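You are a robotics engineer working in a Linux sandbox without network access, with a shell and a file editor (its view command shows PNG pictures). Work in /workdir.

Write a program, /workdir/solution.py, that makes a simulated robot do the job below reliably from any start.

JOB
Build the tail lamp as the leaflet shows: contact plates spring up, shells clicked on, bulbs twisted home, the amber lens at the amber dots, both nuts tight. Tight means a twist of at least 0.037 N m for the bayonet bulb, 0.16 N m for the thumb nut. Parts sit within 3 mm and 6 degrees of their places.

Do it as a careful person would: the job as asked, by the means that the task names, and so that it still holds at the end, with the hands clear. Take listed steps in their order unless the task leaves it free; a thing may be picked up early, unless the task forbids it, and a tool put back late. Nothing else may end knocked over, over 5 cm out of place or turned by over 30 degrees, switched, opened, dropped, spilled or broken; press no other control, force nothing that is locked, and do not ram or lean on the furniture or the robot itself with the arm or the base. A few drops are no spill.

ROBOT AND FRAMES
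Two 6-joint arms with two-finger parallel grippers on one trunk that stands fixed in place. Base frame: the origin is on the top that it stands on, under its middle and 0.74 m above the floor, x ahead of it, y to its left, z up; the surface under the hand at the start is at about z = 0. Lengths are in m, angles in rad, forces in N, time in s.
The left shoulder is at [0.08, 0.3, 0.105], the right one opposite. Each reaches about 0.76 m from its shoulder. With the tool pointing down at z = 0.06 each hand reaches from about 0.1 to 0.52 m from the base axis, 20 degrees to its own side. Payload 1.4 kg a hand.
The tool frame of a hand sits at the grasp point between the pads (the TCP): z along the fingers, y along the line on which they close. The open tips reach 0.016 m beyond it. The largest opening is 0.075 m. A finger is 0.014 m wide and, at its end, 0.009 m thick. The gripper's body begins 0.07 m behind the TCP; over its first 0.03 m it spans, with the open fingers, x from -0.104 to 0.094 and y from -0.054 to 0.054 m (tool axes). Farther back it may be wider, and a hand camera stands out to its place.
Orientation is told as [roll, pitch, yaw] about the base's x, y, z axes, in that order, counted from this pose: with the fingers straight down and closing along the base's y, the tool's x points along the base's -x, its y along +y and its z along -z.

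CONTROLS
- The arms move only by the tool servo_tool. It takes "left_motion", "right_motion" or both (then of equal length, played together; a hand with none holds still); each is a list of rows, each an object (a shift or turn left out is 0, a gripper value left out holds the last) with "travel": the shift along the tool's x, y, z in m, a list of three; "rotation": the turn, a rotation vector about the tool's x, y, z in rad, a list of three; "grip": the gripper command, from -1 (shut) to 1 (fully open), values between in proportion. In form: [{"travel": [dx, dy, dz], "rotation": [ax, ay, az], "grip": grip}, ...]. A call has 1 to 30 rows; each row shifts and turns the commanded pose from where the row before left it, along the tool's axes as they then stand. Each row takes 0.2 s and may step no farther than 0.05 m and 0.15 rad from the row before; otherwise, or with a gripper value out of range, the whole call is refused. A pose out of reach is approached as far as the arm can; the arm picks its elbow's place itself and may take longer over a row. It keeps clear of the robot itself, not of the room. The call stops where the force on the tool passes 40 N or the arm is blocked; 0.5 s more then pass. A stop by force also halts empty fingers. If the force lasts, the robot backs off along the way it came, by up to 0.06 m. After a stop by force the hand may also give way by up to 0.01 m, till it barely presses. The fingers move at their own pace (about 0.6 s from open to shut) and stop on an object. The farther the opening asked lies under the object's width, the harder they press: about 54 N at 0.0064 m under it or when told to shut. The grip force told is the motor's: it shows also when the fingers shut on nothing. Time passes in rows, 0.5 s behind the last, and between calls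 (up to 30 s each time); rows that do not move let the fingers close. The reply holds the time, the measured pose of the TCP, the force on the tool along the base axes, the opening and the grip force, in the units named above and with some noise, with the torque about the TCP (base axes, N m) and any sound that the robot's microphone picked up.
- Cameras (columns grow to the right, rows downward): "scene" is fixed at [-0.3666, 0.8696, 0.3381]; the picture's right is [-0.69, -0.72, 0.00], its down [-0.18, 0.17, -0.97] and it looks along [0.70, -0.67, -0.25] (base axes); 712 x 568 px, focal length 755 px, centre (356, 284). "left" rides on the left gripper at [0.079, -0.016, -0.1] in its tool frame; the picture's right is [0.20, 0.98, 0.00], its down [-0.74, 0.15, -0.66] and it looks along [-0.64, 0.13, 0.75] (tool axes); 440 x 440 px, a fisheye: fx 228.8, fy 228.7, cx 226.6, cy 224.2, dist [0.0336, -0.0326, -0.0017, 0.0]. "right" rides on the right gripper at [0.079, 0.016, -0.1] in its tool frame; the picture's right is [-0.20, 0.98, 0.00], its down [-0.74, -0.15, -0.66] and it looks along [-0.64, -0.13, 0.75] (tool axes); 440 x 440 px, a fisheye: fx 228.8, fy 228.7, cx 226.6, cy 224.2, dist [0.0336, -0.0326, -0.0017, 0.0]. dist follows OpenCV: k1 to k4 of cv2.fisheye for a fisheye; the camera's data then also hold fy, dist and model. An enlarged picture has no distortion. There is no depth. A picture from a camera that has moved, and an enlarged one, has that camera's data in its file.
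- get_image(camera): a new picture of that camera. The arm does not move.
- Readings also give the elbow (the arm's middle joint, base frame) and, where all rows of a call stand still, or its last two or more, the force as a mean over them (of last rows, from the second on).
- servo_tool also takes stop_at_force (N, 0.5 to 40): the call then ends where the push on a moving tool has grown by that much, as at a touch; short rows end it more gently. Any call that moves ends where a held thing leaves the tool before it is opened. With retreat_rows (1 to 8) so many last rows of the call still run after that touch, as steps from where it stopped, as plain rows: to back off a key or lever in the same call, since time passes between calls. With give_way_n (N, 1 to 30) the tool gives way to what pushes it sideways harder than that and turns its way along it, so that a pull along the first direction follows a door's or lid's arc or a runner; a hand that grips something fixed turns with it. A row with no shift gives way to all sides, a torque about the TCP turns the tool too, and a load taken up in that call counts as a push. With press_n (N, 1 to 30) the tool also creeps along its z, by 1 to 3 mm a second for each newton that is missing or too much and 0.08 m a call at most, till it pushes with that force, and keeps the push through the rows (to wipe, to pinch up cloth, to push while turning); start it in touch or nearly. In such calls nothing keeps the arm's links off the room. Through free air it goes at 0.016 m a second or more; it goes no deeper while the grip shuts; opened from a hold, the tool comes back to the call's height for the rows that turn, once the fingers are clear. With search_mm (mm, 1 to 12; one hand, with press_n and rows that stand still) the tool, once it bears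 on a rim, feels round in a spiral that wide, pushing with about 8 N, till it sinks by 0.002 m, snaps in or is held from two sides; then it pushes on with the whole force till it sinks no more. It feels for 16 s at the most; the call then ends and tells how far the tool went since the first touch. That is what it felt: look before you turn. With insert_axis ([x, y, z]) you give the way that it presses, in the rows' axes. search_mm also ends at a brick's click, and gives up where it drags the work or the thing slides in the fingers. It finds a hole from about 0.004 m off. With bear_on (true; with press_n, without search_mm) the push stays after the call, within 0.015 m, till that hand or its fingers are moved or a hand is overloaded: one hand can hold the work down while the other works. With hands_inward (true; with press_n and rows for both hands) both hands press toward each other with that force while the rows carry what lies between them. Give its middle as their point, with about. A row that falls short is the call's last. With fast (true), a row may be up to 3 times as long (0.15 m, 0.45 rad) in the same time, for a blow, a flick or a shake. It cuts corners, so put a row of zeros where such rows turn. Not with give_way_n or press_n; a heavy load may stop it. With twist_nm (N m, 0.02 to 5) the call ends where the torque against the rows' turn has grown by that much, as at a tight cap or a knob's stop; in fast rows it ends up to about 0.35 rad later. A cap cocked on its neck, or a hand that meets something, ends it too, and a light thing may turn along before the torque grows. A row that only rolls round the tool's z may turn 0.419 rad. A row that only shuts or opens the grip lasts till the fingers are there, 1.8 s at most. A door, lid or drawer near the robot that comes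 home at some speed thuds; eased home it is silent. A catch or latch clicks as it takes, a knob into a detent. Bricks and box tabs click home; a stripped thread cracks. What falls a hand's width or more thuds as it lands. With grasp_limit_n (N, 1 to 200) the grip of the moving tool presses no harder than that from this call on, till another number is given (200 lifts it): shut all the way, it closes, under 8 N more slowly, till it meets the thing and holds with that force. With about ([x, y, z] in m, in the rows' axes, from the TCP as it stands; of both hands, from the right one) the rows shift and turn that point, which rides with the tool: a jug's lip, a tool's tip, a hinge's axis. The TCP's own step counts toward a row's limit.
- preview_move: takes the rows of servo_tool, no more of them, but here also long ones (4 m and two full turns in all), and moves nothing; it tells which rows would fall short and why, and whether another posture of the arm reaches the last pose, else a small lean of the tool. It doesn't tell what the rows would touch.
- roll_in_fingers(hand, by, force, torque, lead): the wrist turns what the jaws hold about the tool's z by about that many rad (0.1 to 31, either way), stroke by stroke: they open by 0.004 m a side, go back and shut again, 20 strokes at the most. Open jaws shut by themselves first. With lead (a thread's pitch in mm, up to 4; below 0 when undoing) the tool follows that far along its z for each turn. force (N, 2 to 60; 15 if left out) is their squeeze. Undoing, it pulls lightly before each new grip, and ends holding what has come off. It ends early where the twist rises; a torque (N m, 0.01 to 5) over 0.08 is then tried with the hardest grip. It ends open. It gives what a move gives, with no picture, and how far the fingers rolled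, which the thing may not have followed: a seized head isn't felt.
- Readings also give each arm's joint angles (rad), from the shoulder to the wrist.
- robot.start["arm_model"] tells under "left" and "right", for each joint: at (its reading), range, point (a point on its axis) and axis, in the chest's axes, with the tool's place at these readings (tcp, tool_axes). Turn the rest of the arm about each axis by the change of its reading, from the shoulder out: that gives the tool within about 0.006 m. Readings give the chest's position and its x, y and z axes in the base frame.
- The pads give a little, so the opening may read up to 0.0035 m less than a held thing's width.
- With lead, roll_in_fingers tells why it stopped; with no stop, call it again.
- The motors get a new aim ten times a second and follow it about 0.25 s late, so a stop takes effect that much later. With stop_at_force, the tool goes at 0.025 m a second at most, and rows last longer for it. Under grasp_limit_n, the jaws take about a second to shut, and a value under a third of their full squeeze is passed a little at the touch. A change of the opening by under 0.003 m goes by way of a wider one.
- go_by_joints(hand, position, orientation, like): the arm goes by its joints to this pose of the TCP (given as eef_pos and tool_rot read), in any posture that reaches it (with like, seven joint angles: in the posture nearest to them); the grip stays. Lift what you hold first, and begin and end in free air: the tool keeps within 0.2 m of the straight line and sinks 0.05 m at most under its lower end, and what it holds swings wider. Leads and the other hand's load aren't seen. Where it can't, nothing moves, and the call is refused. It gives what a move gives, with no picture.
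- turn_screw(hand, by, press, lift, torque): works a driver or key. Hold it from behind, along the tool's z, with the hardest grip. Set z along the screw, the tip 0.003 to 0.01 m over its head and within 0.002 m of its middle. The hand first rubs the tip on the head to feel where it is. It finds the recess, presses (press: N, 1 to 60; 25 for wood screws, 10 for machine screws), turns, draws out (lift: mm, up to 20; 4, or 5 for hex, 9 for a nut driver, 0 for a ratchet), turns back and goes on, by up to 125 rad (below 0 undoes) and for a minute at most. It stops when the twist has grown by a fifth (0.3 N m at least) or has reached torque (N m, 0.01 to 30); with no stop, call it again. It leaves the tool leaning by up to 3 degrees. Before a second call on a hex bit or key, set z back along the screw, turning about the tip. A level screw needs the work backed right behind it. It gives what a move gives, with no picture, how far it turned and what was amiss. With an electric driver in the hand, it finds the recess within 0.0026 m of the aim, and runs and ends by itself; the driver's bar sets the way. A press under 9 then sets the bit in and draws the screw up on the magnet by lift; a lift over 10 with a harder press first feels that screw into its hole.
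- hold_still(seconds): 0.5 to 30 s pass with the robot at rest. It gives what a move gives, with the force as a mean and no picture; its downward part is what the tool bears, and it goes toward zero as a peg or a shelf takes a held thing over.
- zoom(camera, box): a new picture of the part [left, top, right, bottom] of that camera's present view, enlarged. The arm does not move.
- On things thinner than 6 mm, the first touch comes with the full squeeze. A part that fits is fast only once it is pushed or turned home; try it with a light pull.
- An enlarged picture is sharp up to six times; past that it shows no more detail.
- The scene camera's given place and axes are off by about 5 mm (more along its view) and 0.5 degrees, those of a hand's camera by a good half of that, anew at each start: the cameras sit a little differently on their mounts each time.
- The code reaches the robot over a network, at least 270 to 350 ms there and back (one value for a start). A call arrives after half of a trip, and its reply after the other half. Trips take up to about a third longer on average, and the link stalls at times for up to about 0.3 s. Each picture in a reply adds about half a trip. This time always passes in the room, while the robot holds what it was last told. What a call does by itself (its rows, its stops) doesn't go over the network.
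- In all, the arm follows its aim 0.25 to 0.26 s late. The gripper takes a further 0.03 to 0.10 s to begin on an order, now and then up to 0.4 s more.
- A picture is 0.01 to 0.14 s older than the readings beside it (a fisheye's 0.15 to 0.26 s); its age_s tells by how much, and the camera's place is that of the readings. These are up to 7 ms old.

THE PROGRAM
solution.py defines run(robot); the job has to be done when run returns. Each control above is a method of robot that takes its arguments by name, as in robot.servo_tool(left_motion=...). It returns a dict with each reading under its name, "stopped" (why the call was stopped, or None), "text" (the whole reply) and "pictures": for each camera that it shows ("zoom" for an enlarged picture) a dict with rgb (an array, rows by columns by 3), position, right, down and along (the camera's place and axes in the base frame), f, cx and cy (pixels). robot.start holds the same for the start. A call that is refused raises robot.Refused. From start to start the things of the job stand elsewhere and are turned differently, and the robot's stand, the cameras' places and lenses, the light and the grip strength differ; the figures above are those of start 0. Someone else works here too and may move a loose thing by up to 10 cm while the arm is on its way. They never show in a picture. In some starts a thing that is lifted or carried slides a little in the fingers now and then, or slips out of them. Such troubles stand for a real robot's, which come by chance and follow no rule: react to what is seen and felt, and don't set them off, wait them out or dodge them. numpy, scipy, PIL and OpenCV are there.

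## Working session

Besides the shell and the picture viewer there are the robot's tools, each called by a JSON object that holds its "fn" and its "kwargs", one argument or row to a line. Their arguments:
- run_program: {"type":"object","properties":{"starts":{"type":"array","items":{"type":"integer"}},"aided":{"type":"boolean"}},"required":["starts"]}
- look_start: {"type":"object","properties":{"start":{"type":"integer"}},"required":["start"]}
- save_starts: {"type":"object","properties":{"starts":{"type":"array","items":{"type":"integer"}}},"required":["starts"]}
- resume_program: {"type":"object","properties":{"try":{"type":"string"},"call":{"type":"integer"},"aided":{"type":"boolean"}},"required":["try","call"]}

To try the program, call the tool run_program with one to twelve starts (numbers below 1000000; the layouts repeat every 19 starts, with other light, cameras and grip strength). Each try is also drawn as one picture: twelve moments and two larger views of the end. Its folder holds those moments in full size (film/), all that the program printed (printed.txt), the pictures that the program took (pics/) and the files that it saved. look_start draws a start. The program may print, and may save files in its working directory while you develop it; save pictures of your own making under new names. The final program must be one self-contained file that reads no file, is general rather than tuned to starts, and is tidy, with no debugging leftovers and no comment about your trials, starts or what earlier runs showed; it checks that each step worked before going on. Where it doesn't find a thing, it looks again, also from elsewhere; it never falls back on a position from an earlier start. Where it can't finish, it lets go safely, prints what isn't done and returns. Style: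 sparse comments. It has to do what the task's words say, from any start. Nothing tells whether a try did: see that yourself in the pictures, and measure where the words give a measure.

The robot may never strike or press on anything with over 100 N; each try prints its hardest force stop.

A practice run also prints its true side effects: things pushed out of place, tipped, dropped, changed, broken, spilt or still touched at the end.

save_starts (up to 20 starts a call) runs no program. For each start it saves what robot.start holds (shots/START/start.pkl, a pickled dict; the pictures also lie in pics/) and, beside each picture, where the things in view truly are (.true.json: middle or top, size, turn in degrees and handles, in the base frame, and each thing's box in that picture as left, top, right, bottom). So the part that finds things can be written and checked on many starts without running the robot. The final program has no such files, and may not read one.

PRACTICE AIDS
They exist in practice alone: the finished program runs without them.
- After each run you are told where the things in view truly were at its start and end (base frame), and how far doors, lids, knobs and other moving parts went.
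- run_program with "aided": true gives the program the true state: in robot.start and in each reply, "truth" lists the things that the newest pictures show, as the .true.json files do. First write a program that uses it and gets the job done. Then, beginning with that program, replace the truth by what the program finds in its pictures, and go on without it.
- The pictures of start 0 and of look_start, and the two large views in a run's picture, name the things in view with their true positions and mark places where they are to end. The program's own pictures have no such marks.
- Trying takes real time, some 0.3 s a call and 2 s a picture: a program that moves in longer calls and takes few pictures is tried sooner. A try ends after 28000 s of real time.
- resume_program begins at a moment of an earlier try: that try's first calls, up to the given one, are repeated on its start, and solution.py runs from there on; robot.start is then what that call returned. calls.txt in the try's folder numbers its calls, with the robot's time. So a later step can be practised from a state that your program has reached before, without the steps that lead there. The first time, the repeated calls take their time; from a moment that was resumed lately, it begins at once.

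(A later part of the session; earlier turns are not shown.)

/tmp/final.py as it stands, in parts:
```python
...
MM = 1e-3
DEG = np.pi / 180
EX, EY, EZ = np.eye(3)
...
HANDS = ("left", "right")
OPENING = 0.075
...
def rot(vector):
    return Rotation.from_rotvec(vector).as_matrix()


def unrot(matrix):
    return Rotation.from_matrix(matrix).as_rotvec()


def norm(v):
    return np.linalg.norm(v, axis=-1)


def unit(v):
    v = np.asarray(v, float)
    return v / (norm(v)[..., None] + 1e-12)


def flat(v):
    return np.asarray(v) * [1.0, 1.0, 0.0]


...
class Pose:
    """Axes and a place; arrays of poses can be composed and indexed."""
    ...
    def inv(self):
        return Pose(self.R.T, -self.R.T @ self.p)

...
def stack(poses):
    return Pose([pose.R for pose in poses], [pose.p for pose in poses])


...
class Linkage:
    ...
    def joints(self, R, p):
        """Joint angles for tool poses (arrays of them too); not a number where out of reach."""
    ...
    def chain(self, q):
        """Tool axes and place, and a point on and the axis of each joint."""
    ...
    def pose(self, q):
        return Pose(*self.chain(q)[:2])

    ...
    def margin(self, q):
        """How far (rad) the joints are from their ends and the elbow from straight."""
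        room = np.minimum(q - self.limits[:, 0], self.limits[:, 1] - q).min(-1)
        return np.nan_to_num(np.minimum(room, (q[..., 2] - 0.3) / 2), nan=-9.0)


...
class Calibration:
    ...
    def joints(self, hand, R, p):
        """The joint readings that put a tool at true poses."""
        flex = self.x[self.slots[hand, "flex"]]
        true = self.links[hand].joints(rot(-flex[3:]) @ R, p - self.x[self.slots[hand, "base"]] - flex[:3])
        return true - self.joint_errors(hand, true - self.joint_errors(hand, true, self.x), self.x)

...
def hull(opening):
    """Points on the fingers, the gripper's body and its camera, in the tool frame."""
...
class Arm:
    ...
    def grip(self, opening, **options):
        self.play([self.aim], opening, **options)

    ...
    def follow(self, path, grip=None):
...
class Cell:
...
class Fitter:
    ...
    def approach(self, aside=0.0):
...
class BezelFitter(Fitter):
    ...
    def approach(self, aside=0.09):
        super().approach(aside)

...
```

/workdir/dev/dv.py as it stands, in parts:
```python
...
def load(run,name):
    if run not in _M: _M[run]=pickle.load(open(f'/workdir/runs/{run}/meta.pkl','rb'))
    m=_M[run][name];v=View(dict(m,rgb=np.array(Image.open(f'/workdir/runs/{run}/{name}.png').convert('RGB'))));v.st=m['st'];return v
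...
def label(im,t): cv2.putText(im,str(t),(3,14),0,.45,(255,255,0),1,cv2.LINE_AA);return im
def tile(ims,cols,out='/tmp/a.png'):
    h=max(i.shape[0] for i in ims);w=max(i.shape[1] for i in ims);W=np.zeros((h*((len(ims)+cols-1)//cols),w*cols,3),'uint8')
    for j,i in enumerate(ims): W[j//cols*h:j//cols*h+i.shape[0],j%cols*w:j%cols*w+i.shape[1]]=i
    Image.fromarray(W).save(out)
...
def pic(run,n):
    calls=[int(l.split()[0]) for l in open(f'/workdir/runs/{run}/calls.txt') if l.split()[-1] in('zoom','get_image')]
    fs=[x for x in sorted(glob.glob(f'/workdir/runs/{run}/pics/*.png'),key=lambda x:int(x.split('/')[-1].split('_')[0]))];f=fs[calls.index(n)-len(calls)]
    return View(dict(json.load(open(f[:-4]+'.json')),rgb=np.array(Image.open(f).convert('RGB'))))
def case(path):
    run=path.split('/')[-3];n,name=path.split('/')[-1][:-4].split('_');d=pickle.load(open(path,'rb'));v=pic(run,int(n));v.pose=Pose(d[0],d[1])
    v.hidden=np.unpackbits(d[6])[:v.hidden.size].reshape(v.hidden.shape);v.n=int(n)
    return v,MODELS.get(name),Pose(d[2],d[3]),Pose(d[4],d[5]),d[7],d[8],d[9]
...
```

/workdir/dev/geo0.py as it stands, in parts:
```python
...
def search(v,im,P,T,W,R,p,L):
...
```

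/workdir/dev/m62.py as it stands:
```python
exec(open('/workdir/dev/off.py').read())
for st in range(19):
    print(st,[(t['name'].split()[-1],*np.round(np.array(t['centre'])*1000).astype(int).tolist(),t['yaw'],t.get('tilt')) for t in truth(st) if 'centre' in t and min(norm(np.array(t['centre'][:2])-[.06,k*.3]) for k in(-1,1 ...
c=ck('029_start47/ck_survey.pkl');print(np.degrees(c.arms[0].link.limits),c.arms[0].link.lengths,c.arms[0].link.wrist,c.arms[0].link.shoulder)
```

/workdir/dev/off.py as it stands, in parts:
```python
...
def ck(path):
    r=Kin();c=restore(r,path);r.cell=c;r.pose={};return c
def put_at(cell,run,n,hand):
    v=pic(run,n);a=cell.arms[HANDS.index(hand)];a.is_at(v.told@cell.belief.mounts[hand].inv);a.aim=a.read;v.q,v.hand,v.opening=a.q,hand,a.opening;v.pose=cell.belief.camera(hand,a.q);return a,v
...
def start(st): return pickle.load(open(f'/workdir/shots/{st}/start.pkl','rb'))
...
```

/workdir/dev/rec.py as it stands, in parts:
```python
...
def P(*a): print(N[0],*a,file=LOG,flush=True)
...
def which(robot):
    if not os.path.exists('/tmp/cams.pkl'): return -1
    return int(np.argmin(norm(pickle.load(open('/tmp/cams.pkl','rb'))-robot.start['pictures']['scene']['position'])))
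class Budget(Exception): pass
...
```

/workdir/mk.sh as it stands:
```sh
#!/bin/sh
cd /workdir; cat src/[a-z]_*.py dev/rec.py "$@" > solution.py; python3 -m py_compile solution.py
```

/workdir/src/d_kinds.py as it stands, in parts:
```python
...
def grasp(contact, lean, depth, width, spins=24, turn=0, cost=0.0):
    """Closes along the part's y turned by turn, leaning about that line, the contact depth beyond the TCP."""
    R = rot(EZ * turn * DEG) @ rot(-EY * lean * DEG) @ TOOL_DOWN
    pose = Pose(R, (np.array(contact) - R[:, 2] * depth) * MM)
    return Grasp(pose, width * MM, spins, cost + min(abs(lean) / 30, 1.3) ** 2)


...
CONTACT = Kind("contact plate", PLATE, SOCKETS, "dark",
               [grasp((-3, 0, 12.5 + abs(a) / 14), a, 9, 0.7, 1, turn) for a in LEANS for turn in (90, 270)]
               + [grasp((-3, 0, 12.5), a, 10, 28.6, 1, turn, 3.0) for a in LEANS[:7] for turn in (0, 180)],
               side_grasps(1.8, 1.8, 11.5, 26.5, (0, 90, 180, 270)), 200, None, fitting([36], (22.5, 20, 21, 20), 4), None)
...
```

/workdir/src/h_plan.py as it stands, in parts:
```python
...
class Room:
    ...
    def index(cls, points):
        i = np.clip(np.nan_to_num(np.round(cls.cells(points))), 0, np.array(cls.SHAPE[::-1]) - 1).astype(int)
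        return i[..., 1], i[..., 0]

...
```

```bash
cd /workdir; cat > dev/m63.py <<'E'
exec(open('/workdir/dev/off.py').read())
from collections import Counter
D={}
for st in (47,38):
    out,s0=pickle.load(open(f'/workdir/runs/031_start{st}/data.pkl','rb'))
    class R: start=s0
    c=Cell(R);print(st,s0.get('head pan tilt'),s0['pictures']['scene']['position'],Counter((h,re.sub(r'[\d.,]+','',t.split(';')[0].split('(')[-1])[:50]) for h,q,t in out))
    D[st]=[(h,q,'row' in t and 'every' not in t,t) for h,q,t in out]
    L=c.arms[0].link
    for h,q,bad,t in D[st]:
        p=c.arms[HANDS.index(h)].link.pose(q)
        r=norm(flat(p.p-L.base))
        if not bad and r<.105 and p.p[2]<.035: print(h,np.round(p.p*1000),'r %.0f'%(r*1000),'z',p.z,np.round(np.degrees(q)))
pickle.dump(D,open('/tmp/D.pkl','wb'))
E
python3 dev/m63.py
```

```text
47 None [-0.09 -0.    0.63] Counter({('left', "row : the arm would meet the robot's body"): 341, ('right', 'every row is in reach'): 211, ('left', 'every row is in reach'): 159, ('right', "row : the arm would meet the robot's body"): 75, ('right', 'row : the arm would meet the other arm'): 14})
left [147. 266.  32.] r 93 z [-0.45  0.3  -0.84] [-21.   7. 120.  85.   7. -28.]
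left [132. 374.  31.] r 103 z [ 0.21 -0.66 -0.72] [ 72.  13. 119.  86. -24.  31.]
left [142. 258.  18.] r 93 z [-0.01 -0.   -1.  ] [-16. -29. 137.  72.  -0. -24.]
left [164. 310.  32.] r 104 z [-0.46  0.04 -0.89] [ 10.   2. 120.  84.   7. -39.]
38 None [-0.18  0.77  1.27] Counter({('left', "row : the arm would meet the robot's body"): 344, ('right', 'every row is in reach'): 216, ('left', 'every row is in reach'): 156, ('right', "row : the arm would meet the robot's body"): 79, ('right', 'row : the arm would meet the other arm'): 5})
left [147. 254.  15.] r 99 z [-0.54  0.1  -0.84] [-20.  13. 120.  80.  -5.   3.]
left [151. 283.  30.] r 92 z [-0.77  0.36 -0.52] [-30.  25. 114.  99.  -4.  84.]
```

```bash
cd /workdir; cat > dev/m64.py <<'E'
exec(open('/workdir/dev/off.py').read())
from scipy.optimize import minimize
D=pickle.load(open('/tmp/D.pkl','rb'))
out,s0=pickle.load(open(f'/workdir/runs/031_start47/data.pkl','rb'))
class R: start=s0
c=Cell(R);L,Rr=(a.link for a in c.arms)
A=[d for st in D for d in D[st] if d[0]=='left'];q=np.array([d[1] for d in A]);bad=np.array([d[2] for d in A])
T=L.pose(q);_,_,pts,ax=L.chain(q)
def seg(P,a,b):
    d=b-a;t=np.clip(((P-a)*d).sum(-1)/(d*d).sum(-1),0,1);return norm(P-a-t[...,None]*d)
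H=hull(.075);P=H@T.R.transpose(0,2,1)+T.p[:,None]
cam=H[:,0]>.05;body=(H[:,2]<-.065)&~cam;fin=~cam&~body
def feats(P,pts,ax):
    F={}
    F['col']=seg(P,L.base+EZ*.0,L.base+EZ*.06)
    F['sh']=seg(P,(pts[:,1]-ax[:,1]*.02)[:,None],(pts[:,1]+ax[:,1]*.02)[:,None])
    F['up']=seg(P,pts[:,1,None],pts[:,2,None])
    F['plate']=norm(np.maximum(np.abs(P-L.base-EZ*.011)-[.036,.1,.011],0))
    return F
F=feats(P,pts,ax)
for k,f in F.items():
    for n,m in (('cam',cam),('body',body),('fin',fin)):
        d=f[:,m].min(1)*1000
        print(k,n,'ok min',np.sort(d[~bad])[:8].round(0),' bad share below p1: %.2f'%((d[bad]<np.sort(d[~bad])[2]).mean()))
X=np.array([f[:,m].min(1) for f in F.values() for m in (cam,body,fin)]).T*1000
th=np.sort(X[~bad],0)[1];pred=(X<th).any(1);print('missed bad',(bad&~pred).sum(),'of',bad.sum(),'false',(pred&~bad).sum())
for i in np.where(bad&~pred)[0][:25]: print(np.round(T.p[i]*1000),np.round(np.degrees(q[i])),np.round(X[i]-th),A[i][3].split('(')[1].split(';')[0][:8],A[i][3].split(';')[1])
E
python3 dev/m64.py
```

```text
col cam ok min [48. 49. 60. 70. 76. 77. 80. 81.]  bad share below p1: 0.13
col body ok min [70. 73. 80. 82. 82. 83. 83. 84.]  bad share below p1: 0.60
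col fin ok min [50. 51. 54. 58. 59. 60. 62. 62.]  bad share below p1: 0.55
sh cam ok min [10. 15. 17. 27. 29. 31. 32. 32.]  bad share below p1: 0.07
sh body ok min [34. 40. 41. 42. 43. 43. 44. 46.]  bad share below p1: 0.59
sh fin ok min [25. 32. 33. 33. 35. 35. 37. 39.]  bad share below p1: 0.42
up cam ok min [24. 26. 28. 29. 31. 31. 32. 32.]  bad share below p1: 0.24
up body ok min [46. 46. 50. 50. 51. 51. 53. 53.]  bad share below p1: 0.64
up fin ok min [39. 40. 40. 41. 41. 44. 45. 45.]  bad share below p1: 0.44
plate cam ok min [27. 30. 56. 57. 57. 60. 64. 67.]  bad share below p1: 0.08
plate body ok min [31. 34. 39. 49. 50. 53. 53. 55.]  bad share below p1: 0.14
plate fin ok min [ 0.  6. 10. 13. 13. 14. 17. 17.]  bad share below p1: 0.45
missed bad 84 of 685 false 9
[132. 386.  31.] [ 31. -14. 128.  89.  -1. 112.] [141.  23.  16. 139.   5.  10. 139.   6.   8.  95.  54.   0.] row 7: t  short by 0.031 m and 0.052 rad
[144. 353.  49.] [ 30.   3. 117.  97. -14.  82.] [120.  52.   2. 113.  42.  10. 108.  32.   2.  80.  72.  33.] row 7: t  short by 0.003 m and 0.017 rad
[157. 250.  47.] [-31. -19. 125.  81.  -6.  32.] [54. 36. 32. 35. 26. 26. 25. 25. 29. 95. 72. 16.] row 7: t  short by 0.007 m and 0.0 rad
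[130. 379.  35.] [ 52.  12. 115.  87.   4. -26.] [ 85.  63.  32.  70.  62.  50.  33.  56.  49. 110.  56.   1.] row 7: t  short by 0.021 m and 0.07 rad
[135. 382.  49.] [ 40. -27. 128.  79.  -3.  32.] [46. 26. 29. 29. 17. 19. 24. 15. 22. 85. 66. 27.] row 7: t  short by 0.012 m and 0.0 rad
[146. 371.  35.] [ 39. -12. 125.  89.  15. -97.] [116.  34.  12. 113.  28.  11. 113.  26.  10. 121.  70.  12.] row 7: t  short by 0.008 m and 0.017 rad
[157. 330.  36.] [  45.   -0.  124.   96.   -3. -110.] [149.  36.  15. 148.  19.  13. 148.   9.   6. 145.  41.  36.] row 7: t  short by 0.031 m and 0.087 rad
[129. 213.  57.] [-62. -28. 127.  80.   0.  26.] [49. 31. 32. 32. 20. 23. 18. 19. 25. 96. 70. 12.] row 7: t  short by 0.025 m and 0.0 rad
[125. 389.  29.] [ 38.  14. 115.  89.  22. -52.] [77. 60. 40. 68. 57. 43. 60. 48. 45. 93. 63. 14.] row 7: t  short by 0.015 m and 0.052 rad
[ 83. 413.  21.] [ 94.   3. 122.  82. -23.  58.] [62. 40. 37. 60. 39. 31. 62. 36. 32. 49. 31.  5.] row 7: t  short by 0.011 m and 0.017 rad
[163. 269.  38.] [-46. -32. 135.  74.  14.  16.] [24.  3. 18. 15.  7. 20.  2.  4. 20. 72. 37. 11.] row 6: t  short by 0.004 m and 0.0 rad
[103. 362.  21.] [  7.  16. 127.  85.  31. -50.] [24. 17. 11. 11. 19. 28. 14. 22. 34. 28. 28. 10.] row 7: t  short by 0.029 m and 0.087 rad
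[ 86. 414.  41.] [ 72.  -4. 120.  83.  13. -38.] [68. 54. 42. 51. 47. 41. 41. 44. 43. 94. 55. 12.] row 7: t  short by 0.022 m and 0.035 rad
[114. 256.  38.] [-20.  16. 120.  93. -20.  53.] [72. 37.  6. 58. 33. 10. 48. 21. 17. 81. 60. 18.] row 7: t  short by 0.035 m and 0.122 rad
[163. 269.  22.] [-28. -25. 134.  71.   0.  27.] [21. 10. 26.  8. 13. 23. 13. 12. 27. 62. 38. 12.] row 7: t  short by 0.041 m and 0.0 rad
[ 93. 366.  32.] [ 58.  -6. 127.  84.  12. -41.] [53. 21.  3. 36. 10.  7. 30. 10. 14. 88. 37.  4.] row 6: t  short by 0.008 m and 0.017 rad
[101. 140.  31.] [-42. -35. 142.  66. -17. -91.] [129.   8.  26. 120.  13.  30. 124.  10.  29. 103.  21.   2.] row 7: t  short by 0.022 m and 0.017 rad
[ 86. 400.  54.] [ 98. -25. 128.  84. -25.  47.] [35. 31. 36. 19. 13. 18. 21. 16. 27. 67. 46. 10.] row 7: t  short by 0.012 m and 0.0 rad
[ 94. 416.  73.] [112. -21. 126.  83. -24. -11.] [ 64.  27.  26.  49.  23.  25.   6.  17.  19. 115.  55.  11.] row 7: t  short by 0.032 m and 0.017 rad
[181. 430.  24.] [ 36. -16. 128.  60.  11.   1.] [ 27.  85. 117.  26.  91. 117.  15.  86. 115.  49.  67.  75.] row 7: t  short by 0.009 m and 0.017 rad
[102. 179.  61.] [-88. -17. 122.  80.   9.  14.] [ 61.  53.  51.  44.  48.  51.  12.  45.  49. 107.  68.  12.] row 7: t  short by 0.013 m and 0.0 rad
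[121. 421.  29.] [ 25.  11. 121.  85.  16.  63.] [138.  44.  35. 130.  48.  30. 118.  48.  29. 108.  58.   1.] row 7: t  short by 0.012 m and 0.035 rad
[153. 415.  16.] [  41.  -17.  130.   76.   23. -103.] [118.  35.  33. 126.  36.  36. 123.  34.  31. 108.  47.  10.] row 7: t  short by 0.005 m and 0.0 rad
[ 93. 456.  32.] [ 93. -20. 129.  70.  -1. -62.] [103.  38.  36.  94.  41.  30.  95.  38.  23.  88.  45.   1.] row 7: t  short by 0.01 m and 0.0 rad
[155. 429.  66.] [ 90. -21. 128.  79. -20. -65.] [135.  43.  47. 119.  37.  20. 114.  39.  25. 141.  41.  34.] row 7: t  short by 0.003 m and 0.0 rad
```

```bash
cd /workdir; ls runs/029_start48/fit | head -30 | tr '\n' ' '; ls runs/029_start47/fit | grep Plate | tr '\n' ' '; cat > dev/m65.py <<'E'
exec(open('/workdir/dev/dv.py').read())
import glob
for run,ns in (('029_start47',(201,203,214,216)),):
    for n in ns:
        v,m,pose,*_=case(f'/workdir/runs/{run}/fit/{n}_Plate.pkl');print(n,pose.p*1000,pose.R.round(3).tolist())
ims=[]
for run,n in [('029_start48',50),('029_start48',51),('029_start47',198),('029_start47',203)]:
    v=pic(run,n);k=500/v.size.max();ims.append(label(cv2.resize((255*(v.rgb/255)**.7).astype('uint8'),None,fx=k,fy=k),n))
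tile(ims,2)
E
python3 dev/m65.py; python3 - <<'E'
exec(open('/workdir/dev/off.py').read())
c=ck('029_start48/ck_plate0.pkl')
for t in c.things:
    if t.kind is CONTACT: print(t.seat,t.pose.p,t.pose.R.round(3).tolist())
E
```

```text
000_Fingers.jpg 000_Fingers.pkl 030_Lamp.jpg 030_Lamp.pkl 047_Bezel.jpg 047_Bezel.pkl 059_Plate.jpg 059_Plate.pkl 061_Plate.jpg 061_Plate.pkl 065_Plate.jpg 065_Plate.pkl 067_Lamp.jpg 067_Lamp.pkl 068_Plate.jpg 068_Plate.pkl 070_Lamp.jpg 070_Lamp.pkl 071_Plate.jpg 071_Plate.pkl 079_Lamp.jpg 079_Lamp.pkl 080_Plate.jpg 080_Plate.pkl 086_Plate.jpg 086_Plate.pkl 087_Plate.jpg 087_Plate.pkl 094_Plate.jpg 094_Plate.pkl 064_Plate.jpg 064_Plate.pkl 066_Plate.jpg 066_Plate.pkl 070_Plate.jpg 070_Plate.pkl 073_Plate.jpg 073_Plate.pkl 076_Plate.jpg 076_Plate.pkl 085_Plate.jpg 085_Plate.pkl 092_Plate.jpg 092_Plate.pkl 094_Plate.jpg 094_Plate.pkl 099_Plate.jpg 099_Plate.pkl 102_Plate.jpg 102_Plate.pkl 105_Plate.jpg 105_Plate.pkl 114_Plate.jpg 114_Plate.pkl 201_Plate.jpg 201_Plate.pkl 203_Plate.jpg 203_Plate.pkl 214_Plate.jpg 214_Plate.pkl 216_Plate.jpg 216_Plate.pkl 419_Plate.jpg 419_Plate.pkl 421_Plate.jpg 421_Plate.pkl 432_Plate.jpg 432_Plate.pkl 434_Plate.jpg 434_Plate.pkl 520_Plate.jpg 520_Plate.pkl 522_Plate.jpg 522_Plate.pkl 201 [136.94 175.77   8.34] [[0.922, -0.384, -0.046], [0.364, 0.819, 0.443], [-0.132, -0.425, 0.895]]
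203 [137.06 175.44   8.13] [[0.923, -0.381, -0.049], [0.362, 0.824, 0.436], [-0.126, -0.421, 0.898]]
214 [137.66 177.62  10.64] [[0.923, -0.381, -0.062], [0.367, 0.818, 0.443], [-0.118, -0.432, 0.894]]
216 [136.55 177.23  10.32] [[0.922, -0.383, -0.062], [0.369, 0.817, 0.443], [-0.119, -0.431, 0.894]]
-66 [0.37 0.04 0.02] [[0.705, -0.709, 0.0], [0.709, 0.705, -0.0], [0.0, 0.0, 1.0]]
None [0.14 0.27 0.01] [[0.416, 0.909, -0.0], [-0.909, 0.416, 0.0], [0.0, 0.0, 1.0]]
0 [0.37 0.1  0.02] [[-0.498, 0.867, 0.0], [-0.867, -0.498, 0.0], [0.0, 0.0, 1.0]]
```

View /tmp/a.png

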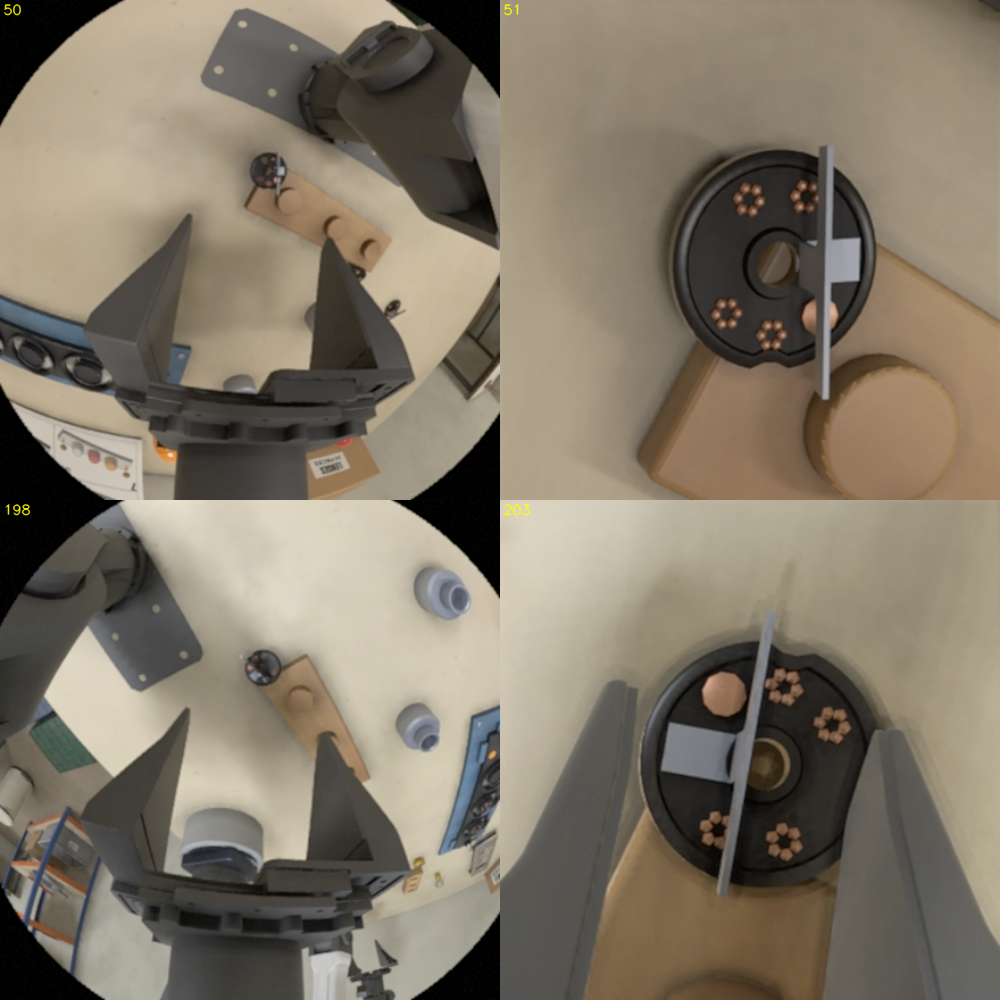

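```bash
cd /workdir; cat > dev/x32.py <<'E'


def run(robot):
    cell=Cell(robot);st=which(robot);P('start',st)
    nine=robot.start['pictures']['scene']['position'][2]<.7 and abs(robot.start['pictures']['scene']['position'][0]+.09)<.02 and abs(robot.start['pictures']['scene']['position'][1])<.01
    P(robot.start['pictures']['scene']['position'])
    def prev(arm,poses):
        rows=[]
        for a,b in zip([arm.aim]+poses,poses):
            m=a.inv@b;rows.append({"travel":m.p.round(6).tolist(),"rotation":unrot(m.R).round(6).tolist()})
        try: r=robot.preview_move(**{arm.hand+'_motion':rows})
        except robot.Refused as e: return 'REFUSED '+str(e)
        return r['text']
    O=lambda M:Rotation.from_matrix(M).as_matrix()
    plates={9:Pose(O([[0.922, -0.384, -0.046], [0.364, 0.819, 0.443], [-0.132, -0.425, 0.895]]),[.1294,.178,.0057]),10:Pose(O([[0.416, 0.909, -0.0], [-0.909, 0.416, 0.0], [0.0, 0.0, 1.0]]),[.133,.267,.010])}
    blade=[(('blade',y,a,turn,yaw,side),Pose(p=np.array([-3,y,12.5])*MM)@Pose(rot(EZ*yaw*DEG)@rot(EY*side*DEG))@grasp((0,0,abs(a)/14),a,9,.7,1,turn).pose) for y in(0,9,-9) for a in range(-60,61,15) for turn in(90,270) for yaw,side in((0,0),(25,0),(-25,0),(0,20),(0,-20))]
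    rim=[(('rim',a,turn),grasp((0,0,1.8+abs(a)/14),a,14,26,1,turn).pose) for a in range(-60,61,15) for turn in range(0,360,30)]
    out=[]
    L,Rr=cell.arms
    for arm in (L,Rr):
        if arm is Rr: L.follow(np.linspace(L.q,np.radians([60,-10,99,90,0,0]),20),OPENING)
        for opening,gs in((.011,blade),(.035,rim)):
            arm.grip(opening)
            for lay,pose in plates.items():
                for name,g in gs:
                    tool=pose@g;q=arm.link.joints(tool.R,tool.p)
                    if not arm.link.margin(q)>2*DEG or tool(hull(opening))[:,2].min()<-.002: continue
                    safe=np.r_[q[0],np.radians([10,85,85]),q[4],q[5]] if arm is L else q-np.radians([0,15,0,0,0,0])
                    path=[arm.link.pose(x) for x in np.vstack([np.linspace(arm.q,safe,4)[1:],np.linspace(safe,q,9)[1:]])]
                    out.append((lay,arm.hand,name,q,prev(arm,path)))
    pickle.dump((out,cell.start0),open('data.pkl','wb'))
E
./mk.sh dev/x32.py
```

```text
(no output)
```

{"fn": "run_program", "kwargs": {
  "starts": [48]
}}

```text
start 48: the program ran to its end; ended at 146 s after 380 calls; force stops 0; side effects: none; picture: runs/032_start48/film.png
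truly, at the start (base frame, m): bulb contact plate middle [0.218, 0.486, 0.007], turned -141.0 degrees; bulb contact plate middle [0.193, 0.389, 0.012], turned 158.0 degrees; bulb contact plate middle [0.133, 0.267, 0.017], turned -66.0 degrees; amber lens middle [0.473, 0.27, 0.031], turned 59.0 degrees; red lens middle [0.474, 0.567, 0.031], turned 97.0 degrees; white lens middle [0.575, 0.405, 0.031], turned -66.0 degrees; bezel middle [0.434, -0.237, 0.017], turned -100.0 degrees; socket shell middle [0.243, 0.382, 0.017], turned -98.0 degrees; bayonet bulb middle [0.19, 0.02, 0.019], turned -152.0 degrees; socket shell middle [0.332, 0.463, 0.017], turned 31.0 degrees; bayonet bulb middle [0.189, -0.129, 0.019], turned -172.0 degrees; socket shell middle [0.363, 0.335, 0.017], turned -72.0 degrees; bayonet bulb middle [0.303, -0.275, 0.019], turned -149.0 degrees; thumb nut middle [0.235, -0.064, 0.008], turned -119.0 degrees; thumb nut middle [0.312, -0.183, 0.008], turned 19.0 degrees; bezel rest middle [0.434, -0.237, 0.007], turned -100.0 degrees
truly, at the end (base frame, m): bulb contact plate middle [0.218, 0.486, 0.007], turned -141.0 degrees; bulb contact plate middle [0.193, 0.389, 0.012], turned 158.0 degrees; bulb contact plate middle [0.133, 0.267, 0.017], turned -66.0 degrees; amber lens middle [0.473, 0.27, 0.031], turned 59.0 degrees; red lens middle [0.474, 0.567, 0.031], turned 97.0 degrees; white lens middle [0.575, 0.405, 0.031], turned -66.0 degrees; bezel middle [0.434, -0.237, 0.017], turned -100.0 degrees; socket shell middle [0.243, 0.382, 0.017], turned -98.0 degrees; bayonet bulb middle [0.19, 0.02, 0.019], turned -152.0 degrees; socket shell middle [0.332, 0.463, 0.017], turned 31.0 degrees; bayonet bulb middle [0.189, -0.129, 0.019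], turned -172.0 degrees; socket shell middle [0.363, 0.335, 0.017], turned -72.0 degrees; bayonet bulb middle [0.303, -0.275, 0.019], turned -149.0 degrees; thumb nut middle [0.235, -0.064, 0.008], turned -119.0 degrees; thumb nut middle [0.312, -0.183, 0.008], turned 19.0 degrees; bezel rest middle [0.434, -0.237, 0.007], turned -100.0 degrees
```

```bash
cd /workdir; cat > dev/m66.py <<'E'
exec(open('/workdir/dev/off.py').read())
from collections import Counter
out,s0=pickle.load(open(f'/workdir/runs/032_start48/data.pkl','rb'))
class R: start=s0
c=Cell(R)
print(Counter((lay,h,n[0],'every' in t) for lay,h,n,q,t in out))
for lay,h,n,q,t in out:
    m=re.search(r'row ([\d, ]+) \(.*short by ([\d.]+)',t)
    if 'every' in t or (m and m[1]=='11' and float(m[2])<.006):
        p=c.arms[HANDS.index(h)].link.pose(q);print(lay,h[0],n,np.int32(p.p*1000),p.z,np.int32(np.degrees(q)),'OK' if 'every' in t else m[2])
E
python3 dev/m66.py | cut -c1-150 | head -70
```

```text
Counter({(10, 'left', 'blade', False): 96, (9, 'left', 'blade', False): 75, (10, 'left', 'rim', False): 47, (9, 'left', 'blade', True): 33, (10, 'righ
9 l ('blade', 0, -60, 270, 0, 0) [128 179  28] [-0.31  0.49 -0.82] [-61  20 106  87  -2  10] OK
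9 l ('blade', 0, -60, 270, 25, 0) [131 181  27] [-0.62  0.29 -0.73] [-45  25 105  90 -13  10] OK
9 l ('blade', 0, -60, 270, -25, 0) [125 179  28] [ 0.06  0.55 -0.83] [-77  16 110  85  10   9] OK
9 l ('blade', 0, -60, 270, 0, 20) [131 180  27] [-0.47  0.44 -0.77] [-57  22 105  90  -9  31] OK
9 l ('blade', 0, -60, 270, 0, -20) [125 178  28] [-0.15  0.56 -0.81] [-65  20 107  87   5 -10] OK
9 l ('blade', 0, -45, 270, 0, 0) [128 181  28] [-0.24  0.27 -0.93] [-59   5 115  79  -3  11] OK
9 l ('blade', 0, -45, 270, 25, 0) [130 182  27] [-0.49  0.1  -0.87] [-43  10 114  81 -15   8] OK
9 l ('blade', 0, -45, 270, -25, 0) [125 180  28] [ 0.06  0.32 -0.95] [-75   1 119  77   8  13] OK
9 l ('blade', 0, -45, 270, 0, 20) [131 182  27] [-0.46  0.2  -0.86] [-51  10 112  83 -14  33] OK
9 l ('blade', 0, -45, 270, 0, -20) [125 180  28] [-0.02  0.37 -0.93] [-67   5 115  79   7 -10] OK
9 l ('blade', 0, -30, 270, 0, 20) [130 184  27] [-0.43 -0.06 -0.9 ] [-44  -1 120  77 -20  36] OK
9 l ('blade', 0, -30, 270, 0, -20) [124 181  28] [ 0.12  0.16 -0.98] [-69 -10 124  72   9 -10] OK
9 l ('blade', 9, -60, 270, 0, 0) [125 187  24] [-0.31  0.49 -0.82] [-60  19 109  86  -1  10] OK
9 l ('blade', 9, -60, 270, -25, 0) [121 186  24] [ 0.06  0.55 -0.83] [-77  15 113  83  10   9] OK
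9 l ('blade', 9, -60, 270, 0, 20) [127 188  23] [-0.47  0.44 -0.77] [-57  22 107  89  -8  31] OK
9 l ('blade', 9, -60, 270, 0, -20) [122 185  24] [-0.15  0.56 -0.81] [-65  19 109  86   5 -10] OK
9 l ('blade', 9, -45, 270, 0, 0) [124 188  24] [-0.24  0.27 -0.93] [-58   4 117  78  -3  11] OK
9 l ('blade', 9, -45, 270, 25, 0) [126 190  24] [-0.49  0.1  -0.87] [-42   9 116  80 -14   9] OK
9 l ('blade', 9, -45, 270, 0, 20) [127 189  23] [-0.46  0.2  -0.86] [-51   9 115  82 -13  33] OK
9 l ('blade', 9, -45, 270, 0, -20) [121 187  24] [-0.02  0.37 -0.93] [-67   4 117  78   7 -10] OK
9 l ('blade', 9, -30, 270, 0, 20) [127 191  23] [-0.43 -0.06 -0.9 ] [-43  -2 122  76 -19  37] OK
9 l ('blade', -9, -60, 270, 0, 0) [132 172  32] [-0.31  0.49 -0.82] [-61  21 104  89  -2  10] OK
9 l ('blade', -9, -60, 270, 25, 0) [134 174  31] [-0.62  0.29 -0.73] [-46  25 103  91 -14  10] OK
9 l ('blade', -9, -60, 270, -25, 0) [128 171  32] [ 0.06  0.55 -0.83] [-76  17 108  86  10   9] OK
9 l ('blade', -9, -60, 270, 0, 20) [134 173  31] [-0.47  0.44 -0.77] [-57  23 102  92  -9  30] OK
9 l ('blade', -9, -60, 270, 0, -20) [129 171  32] [-0.15  0.56 -0.81] [-65  21 104  89   5 -10] OK
9 l ('blade', -9, -45, 270, 0, 0) [131 174  32] [-0.24  0.27 -0.93] [-59   6 113  80  -3  11] OK
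9 l ('blade', -9, -45, 270, 25, 0) [133 175  31] [-0.49  0.1  -0.87] [-44  11 112  82 -15   8] OK
9 l ('blade', -9, -45, 270, -25, 0) [128 173  32] [ 0.06  0.32 -0.95] [-75   2 116  78   8  14] OK
9 l ('blade', -9, -45, 270, 0, 20) [134 175  31] [-0.46  0.2  -0.86] [-52  11 110  84 -14  32] OK
9 l ('blade', -9, -45, 270, 0, -20) [128 172  32] [-0.02  0.37 -0.93] [-67   6 113  80   7 -10] OK
9 l ('blade', -9, -30, 270, 25, 0) [132 176  31] [-0.33 -0.09 -0.94] [-41  -4 121  74 -16   6] 0.005
9 l ('blade', -9, -30, 270, 0, 20) [133 176  30] [-0.43 -0.06 -0.9 ] [-45   0 118  78 -20  35] OK
9 l ('blade', -9, -30, 270, 0, -20) [127 174  31] [ 0.12  0.16 -0.98] [-69  -9 122  72   9 -10] OK
10 l ('blade', 0, -45, 90, 0, 0) [137 272  32] [-0.64 -0.29 -0.71] [  9  16 120  86 -10 -11] OK
10 l ('blade', 0, -45, 90, 25, 0) [135 274  32] [-0.46 -0.54 -0.71] [ 27  12 126  83 -15 -16] OK
10 l ('blade', 0, -45, 90, -25, 0) [138 269  32] [-0.71  0.01 -0.71] [ -7  19 117  88  -5  -5] OK
10 l ('blade', 0, -30, 90, 0, 0) [135 271  32] [-0.45 -0.21 -0.87] [  6   0 126  82  -8 -15] OK
10 l ('blade', 0, -30, 90, 25, 0) [134 273  32] [-0.32 -0.38 -0.87] [ 23  -5 131  81 -12 -23] OK
10 l ('blade', 0, -30, 90, -25, 0) [136 269  32] [-0.5   0.   -0.87] [ -8   2 123  83  -4  -7] OK
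10 l ('blade', 0, -30, 90, 0, 20) [137 268  31] [-0.58  0.06 -0.81] [ -5   7 122  86   0 -35] OK
10 l ('blade', 0, -15, 90, 0, 0) [133 270  32] [-0.24 -0.11 -0.97] [  2 -17 131  79  -5 -21] OK
10 l ('blade', 0, -15, 90, 0, 20) [135 267  31] [-0.37  0.19 -0.91] [-13  -5 126  83   5 -42] OK
10 l ('blade', 0, 0, 90, 0, 20) [133 266  30] [-0.14  0.31 -0.94] [-25 -17 130  82  12 -52] 0.005
10 l ('blade', 9, -45, 90, 0, 0) [145 276  32] [-0.64 -0.29 -0.71] [  9  18 118  87 -10 -10] OK
10 l ('blade', 9, -45, 90, 25, 0) [144 278  32] [-0.46 -0.54 -0.71] [ 26  14 124  84 -15 -16] OK
10 l ('blade', 9, -45, 90, -25, 0) [146 273  32] [-0.71  0.01 -0.71] [ -6  20 115  88  -4  -4] OK
10 l ('blade', 9, -30, 90, 0, 0) [144 275  32] [-0.45 -0.21 -0.87] [  7   1 124  82  -8 -14] OK
10 l ('blade', 9, -30, 90, 25, 0) [142 276  32] [-0.32 -0.38 -0.87] [ 23  -3 129  81 -12 -23] OK
10 l ('blade', 9, -30, 90, -25, 0) [144 273  32] [-0.5   0.   -0.87] [ -7   4 121  83  -3  -6] OK
10 l ('blade', 9, -30, 90, 0, 20) [145 272  31] [-0.58  0.06 -0.81] [ -4   8 120  86   1 -34] OK
10 l ('blade', 9, -15, 90, 0, 0) [142 274  32] [-0.24 -0.11 -0.97] [  3 -15 130  79  -5 -20] OK
10 l ('blade', 9, -15, 90, 0, 20) [143 271  31] [-0.37  0.19 -0.91] [-12  -4 125  83   6 -40] OK
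10 l ('blade', 9, 0, 90, 0, 20) [141 270  30] [-0.14  0.31 -0.94] [-23 -16 129  81  13 -49] OK
10 l ('blade', -9, -45, 90, 0, 0) [129 268  32] [-0.64 -0.29 -0.71] [  8  15 122  85 -11 -11] OK
10 l ('blade', -9, -45, 90, 25, 0) [127 270  32] [-0.46 -0.54 -0.71] [ 27  10 128  83 -15 -16] OK
10 l ('blade', -9, -45, 90, -25, 0) [129 265  32] [-0.71  0.01 -0.71] [ -9  18 119  87  -6  -6] OK
10 l ('blade', -9, -30, 90, 0, 0) [127 267  32] [-0.45 -0.21 -0.87] [  5  -1 128  82  -9 -16] OK
10 l ('blade', -9, -30, 90, -25, 0) [128 265  32] [-0.5   0.   -0.87] [-10   1 125  83  -4  -8] OK
10 l ('blade', -9, -30, 90, 0, 20) [129 264  31] [-0.58  0.06 -0.81] [ -6   5 123  85   0 -36] OK
10 l ('blade', -9, -15, 90, 0, 20) [127 263  31] [-0.37  0.19 -0.91] [-15  -7 127  84   4 -44] OK
9 l ('rim', -60, 240) [127 172  22] [ 0.13  0.55 -0.82] [-80  18 110  83  13   9] OK
9 l ('rim', -60, 270) [133 173  22] [-0.31  0.49 -0.82] [-60  22 105  87  -1  10] OK
9 l ('rim', -45, 240) [127 175  23] [ 0.12  0.32 -0.94] [-78   2 119  75  10  14] OK
9 l ('rim', -45, 270) [132 176  23] [-0.24  0.27 -0.93] [-58   7 114  78  -3  11] OK
10 l ('rim', -45, 0) [137 257  24] [-0.29  0.64 -0.71] [-51  19 118  85   9   9] OK
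10 l ('rim', -45, 30) [141 261  24] [-0.58  0.41 -0.71] [-31  22 115  87   2   2] OK
10 l ('rim', -45, 60) [142 266  24] [-0.7   0.07 -0.71] [-11  21 115  87  -4  -4] OK
10 l ('rim', -45, 90) [142 271  24] [-0.64 -0.29 -0.71] [  8  18 120  84 -11 -11] OK
```

```bash
cd /workdir; cat > dev/m67.py <<'E'
exec(open('/workdir/dev/off.py').read())
from scipy.optimize import minimize
D=pickle.load(open('/tmp/D.pkl','rb'))
out,s0=pickle.load(open(f'/workdir/runs/032_start48/data.pkl','rb'))
class R: start=s0
c=Cell(R);L,Rr=(a.link for a in c.arms)
A=[(d[1],.075,d[2],d[3]) for st in D for d in D[st] if d[0]=='left']+[(q,.011 if n[0]=='blade' else .035,'every' not in t,t) for lay,h,n,q,t in out if h=='left']
q=np.array([d[0] for d in A]);op=np.array([d[1] for d in A]);bad=np.array([d[2] for d in A])
T=L.pose(q);_,_,pts,ax=L.chain(q)
def seg(P,a,b):
    d=b-a;t=np.clip(((P-a)*d).sum(-1)/(d*d).sum(-1),0,1);return norm(P-a-t[...,None]*d)
names='cx cy cz cr  bx by bz br  tx ty tz tr  fx fy fz fr  mx mz mr colh colr shl shr upr upo pm'.split()
x0=np.array([80,-16,-105,25, -44,35,-85,30, 0,5,5,10, -40,20,-50,25, -44,-130,30, 50,40,20,35,25,0,0.])
def gaps(x):
    cx,cy,cz,cr,bx,by,bz,br,tx,ty,tz,tr,fx,fy,fz,fr,mx,mz,mr,colh,colr,shl,shr,upr,upo,pm=x*MM;h=op/2;o=0*h
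    S=[(cx+o,cy+o,cz+o,cr),(mx+o,o,mz+o,mr)]+[s for k in(-1,1) for s in((bx+o,k*by+o,bz+o,br),(tx+o,k*(ty+h),tz+o,tr),(fx+o,k*(fy+h),fz+o,fr))]
    C=np.array([s[:3] for s in S]).transpose(2,0,1);r=np.array([s[3] for s in S])
    P=C@T.R.transpose(0,2,1)+T.p[:,None]
    n=np.cross(ax[:,1],unit(pts[:,2]-pts[:,1]))*upo
    return np.stack([seg(P,L.base+EZ*.0,L.base+EZ*colh)-colr,seg(P,(pts[:,1]-ax[:,1]*shl)[:,None],(pts[:,1]+ax[:,1]*shl)[:,None])-shr,seg(P,(pts[:,1]+n)[:,None],(pts[:,2]+n)[:,None])-upr,
        norm(np.maximum(np.abs(P-L.base-EZ*.011)-[.036,.1,.011],0))-pm],-1)-r[:,None]
def loss(x,s):
    g=gaps(x).reshape(len(q),-1)/MM;m=-s*np.log(np.exp(-(g-g.min(1,keepdims=True))/s).sum(1))+g.min(1)
    return np.log1p(np.logaddexp(0,np.where(bad,m,-m)/s)).sum()+((x-x0)**2).sum()/800
x=x0
for s in(5,3,1.5): x=minimize(loss,x,args=(s,),method='BFGS',options=dict(maxiter=150)).x
g=gaps(x)/MM;m=g.min((1,2));print(dict(zip(names,x.round().tolist())));print('wrong ok',((m<0)&~bad).sum(),'wrong bad',((m>0)&bad).sum(),len(bad),'bad with m>5',((m>5)&bad).sum())
from collections import Counter
print(Counter(np.unravel_index(g[i].argmin(),g[i].shape) for i in np.where(np.abs(m)<8)[0]).most_common(12))
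for i in np.where(bad&(m>3))[0][:14]: print(np.round(T.p[i]*1000),np.round(np.degrees(q[i])),op[i],round(m[i]),np.unravel_index(g[i].argmin(),g[i].shape),A[i][3][26:60],A[i][3].split(';')[1])
E
python3 dev/m67.py | sed 's/np.int64//g'
```

```text
{'cx': 81.0, 'cy': -21.0, 'cz': -106.0, 'cr': 25.0, 'bx': -63.0, 'by': 17.0, 'bz': -59.0, 'br': 53.0, 'tx': -19.0, 'ty': -3.0, 'tz': 15.0, 'tr': 16.0, 'fx': 4.0, 'fy': 26.0, 'fz': -57.0, 'fr': 9.0, 'mx': -32.0, 'mz': -123.0, 'mr': 52.0, 'colh': 50.0, 'colr': 36.0, 'shl': -0.0, 'shr': 44.0, 'upr': 42.0, 'upo': -14.0, 'pm': 13.0}
wrong ok 12 wrong bad 21 1300 bad with m>5 10
[(((0), (2)), 32), (((7), (1)), 31), (((3), (3)), 28), (((0), (1)), 23), (((4), (1)), 19), (((6), (3)), 18), (((5), (1)), 9), (((2), (1)), 8), (((1), (1)), 6), (((5), (3)), 4), (((2), (3)), 2), (((6), (1)), 2)]
[144. 352.  49.] [ 30.   3. 117.  97. -14.  82.] 0.075 10 ((3), (1)) : row 7 (row 7: the arm would meet  short by 0.003 m and 0.017 rad
[ 93. 456.  31.] [ 93. -20. 129.  70.  -1. -62.] 0.075 4 ((6), (3)) : row 7 (row 7: the arm would meet  short by 0.01 m and 0.0 rad
[155. 429.  66.] [ 90. -21. 128.  79. -20. -65.] 0.075 11 ((6), (3)) : row 7 (row 7: the arm would meet  short by 0.003 m and 0.0 rad
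[158. 201.  43.] [ -87.   -8.  128.   89.   47. -104.] 0.075 6 ((7), (1)) : row 5, 6, 7 (row 5: the arm woul  short by 0.047 m and 0.105 rad
[121. 188.  78.] [-92.   3. 113.  95.  13.  41.] 0.075 12 ((3), (3)) : row 3, 4, 5, 6, 7 (row 3: the ar  short by 0.006 m and 0.035 rad
[118. 243.  56.] [-37.  -2. 121.  93. -15.  53.] 0.075 9 ((3), (3)) : row 7 (row 7: the arm would meet  short by 0.007 m and 0.017 rad
[129. 176.  53.] [-103.    1.  123.   91.   48.  -85.] 0.075 4 ((0), (3)) : row 3, 4, 5, 6, 7 (row 3: the ar  short by 0.076 m and 0.227 rad
[ 86. 163. 114.] [-89. -12. 106.  96.   1.  29.] 0.075 37 ((0), (2)) : row 3, 4, 5, 6, 7 (row 3: the ar  short by 0.004 m and 0.017 rad
[129. 141.  74.] [-105.   10.  113.   98.   24.   83.] 0.075 26 ((2), (3)) : row 3, 4, 5, 6, 7 (row 3: the ar  short by 0.047 m and 0.297 rad
[128. 380.  79.] [ 42. -10. 116.  96.  -8.  60.] 0.075 11 ((3), (1)) : row 7 (row 7: the arm would meet  short by 0.006 m and 0.017 rad
[113. 157.  64.] [-98.   6. 112.  87.  21.  15.] 0.075 8 ((3), (3)) : row 3, 4, 5, 6, 7 (row 3: the ar  short by 0.004 m and 0.017 rad
[122. 188.  25.] [-76.  -0. 121.  76.   8.  13.] 0.011 3 ((0), (2)) : row 11 (row 11: the arm would me  short by 0.006 m and 0.017 rad
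[132. 177.  31.] [-42.  -4. 121.  74. -17.   6.] 0.011 6 ((0), (1)) : row 11 (row 11: the arm would me  short by 0.005 m and 0.0 rad
```

```bash
cd /workdir
cat > dev/m68.py <<'E'
exec(open('/workdir/dev/off.py').read())
c=ck('029_start47/ck_survey.pkl')
a,v=put_at(c,'029_start47',128,'right');print(np.degrees(a.q),a.link.chain(a.q)[2]*1000)
E
python3 dev/m68.py; grep -h "leant\|would meet\|out of reach" runs/029_start*/log.txt | sed 's/.*\[\(.\)\(left\|right\|the\)/\2/' | cut -c1-200 | sort | uniq -c | sort -rn | head -20; cat dev/sub.py
```

```text
[ 83.31  35.61  27.11  92.84   1.88 -32.61] [[  60.   -299.9     0.  ]
 [  62.33 -280.04  105.1 ]
 [  80.25 -127.32  319.77]
 [ 106.37   95.32  435.38]
 [ 109.94  125.73  368.04]
 [ 109.94  125.73  368.04]]
      1 the right forearm leant on something, up to 4 N', 'head pan, tilt: [-0.021, 0.963]']
      1 right hand out of reach, approached as far as the arm can: row 3 (row 3: the arm would meet the robot's body; short by 0.005 m and 0.0 rad)", 'head pan, tilt: [-0.021, 0.963]']
      1 right hand out of reach, approached as far as the arm can: row 3 (row 3: the arm would meet the robot's body; short by 0.003 m and 0.0 rad)", 'head pan, tilt: [-0.021, 0.963]']
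      1 right hand out of reach, approached as far as the arm can: row 2 (row 2: the arm would meet the other arm; short by 0.023 m and 0.052 rad)', 'the right forearm leant on something, up to 5 N', 'head pa
      1 left hand out of reach, approached as far as the arm can: row 3 (row 3: the arm would meet the robot's body; short by 0.005 m and 0.0 rad)", 'head pan, tilt: [-0.021, 0.963]']
      1 left hand out of reach, approached as far as the arm can: row 21 (row 21: the arm would meet the robot's body; short by 0.004 m and 0.017 rad)"]
      1 left hand out of reach, approached as far as the arm can: row 21 (row 21: the arm would meet the other arm; short by 0.005 m and 0.122 rad)']
      1 left hand out of reach, approached as far as the arm can: row 1 (row 1: the arm would meet the robot's body; short by 0.005 m and 0.017 rad)", 'head pan, tilt: [-0.021, 0.963]']
      1 left hand out of reach, approached as far as the arm can: row 1 (row 1: the arm would meet the robot's body; short by 0.003 m and 0.0 rad)", 'head pan, tilt: [-0.021, 0.963]']
def sub(path,a,b):
    path='/workdir/src/'+path if '/' not in path else path
    s=open(path).read();assert s.count(a)==1,(path,a,s.count(a));open(path,'w').write(s.replace(a,b))
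def between(path,a,b,new):
    path='/workdir/src/'+path if '/' not in path else path
    s=open(path).read();i=s.index(a);j=s.index(b,i) if b else len(s);open(path,'w').write(s[:i]+new+s[j:])
```

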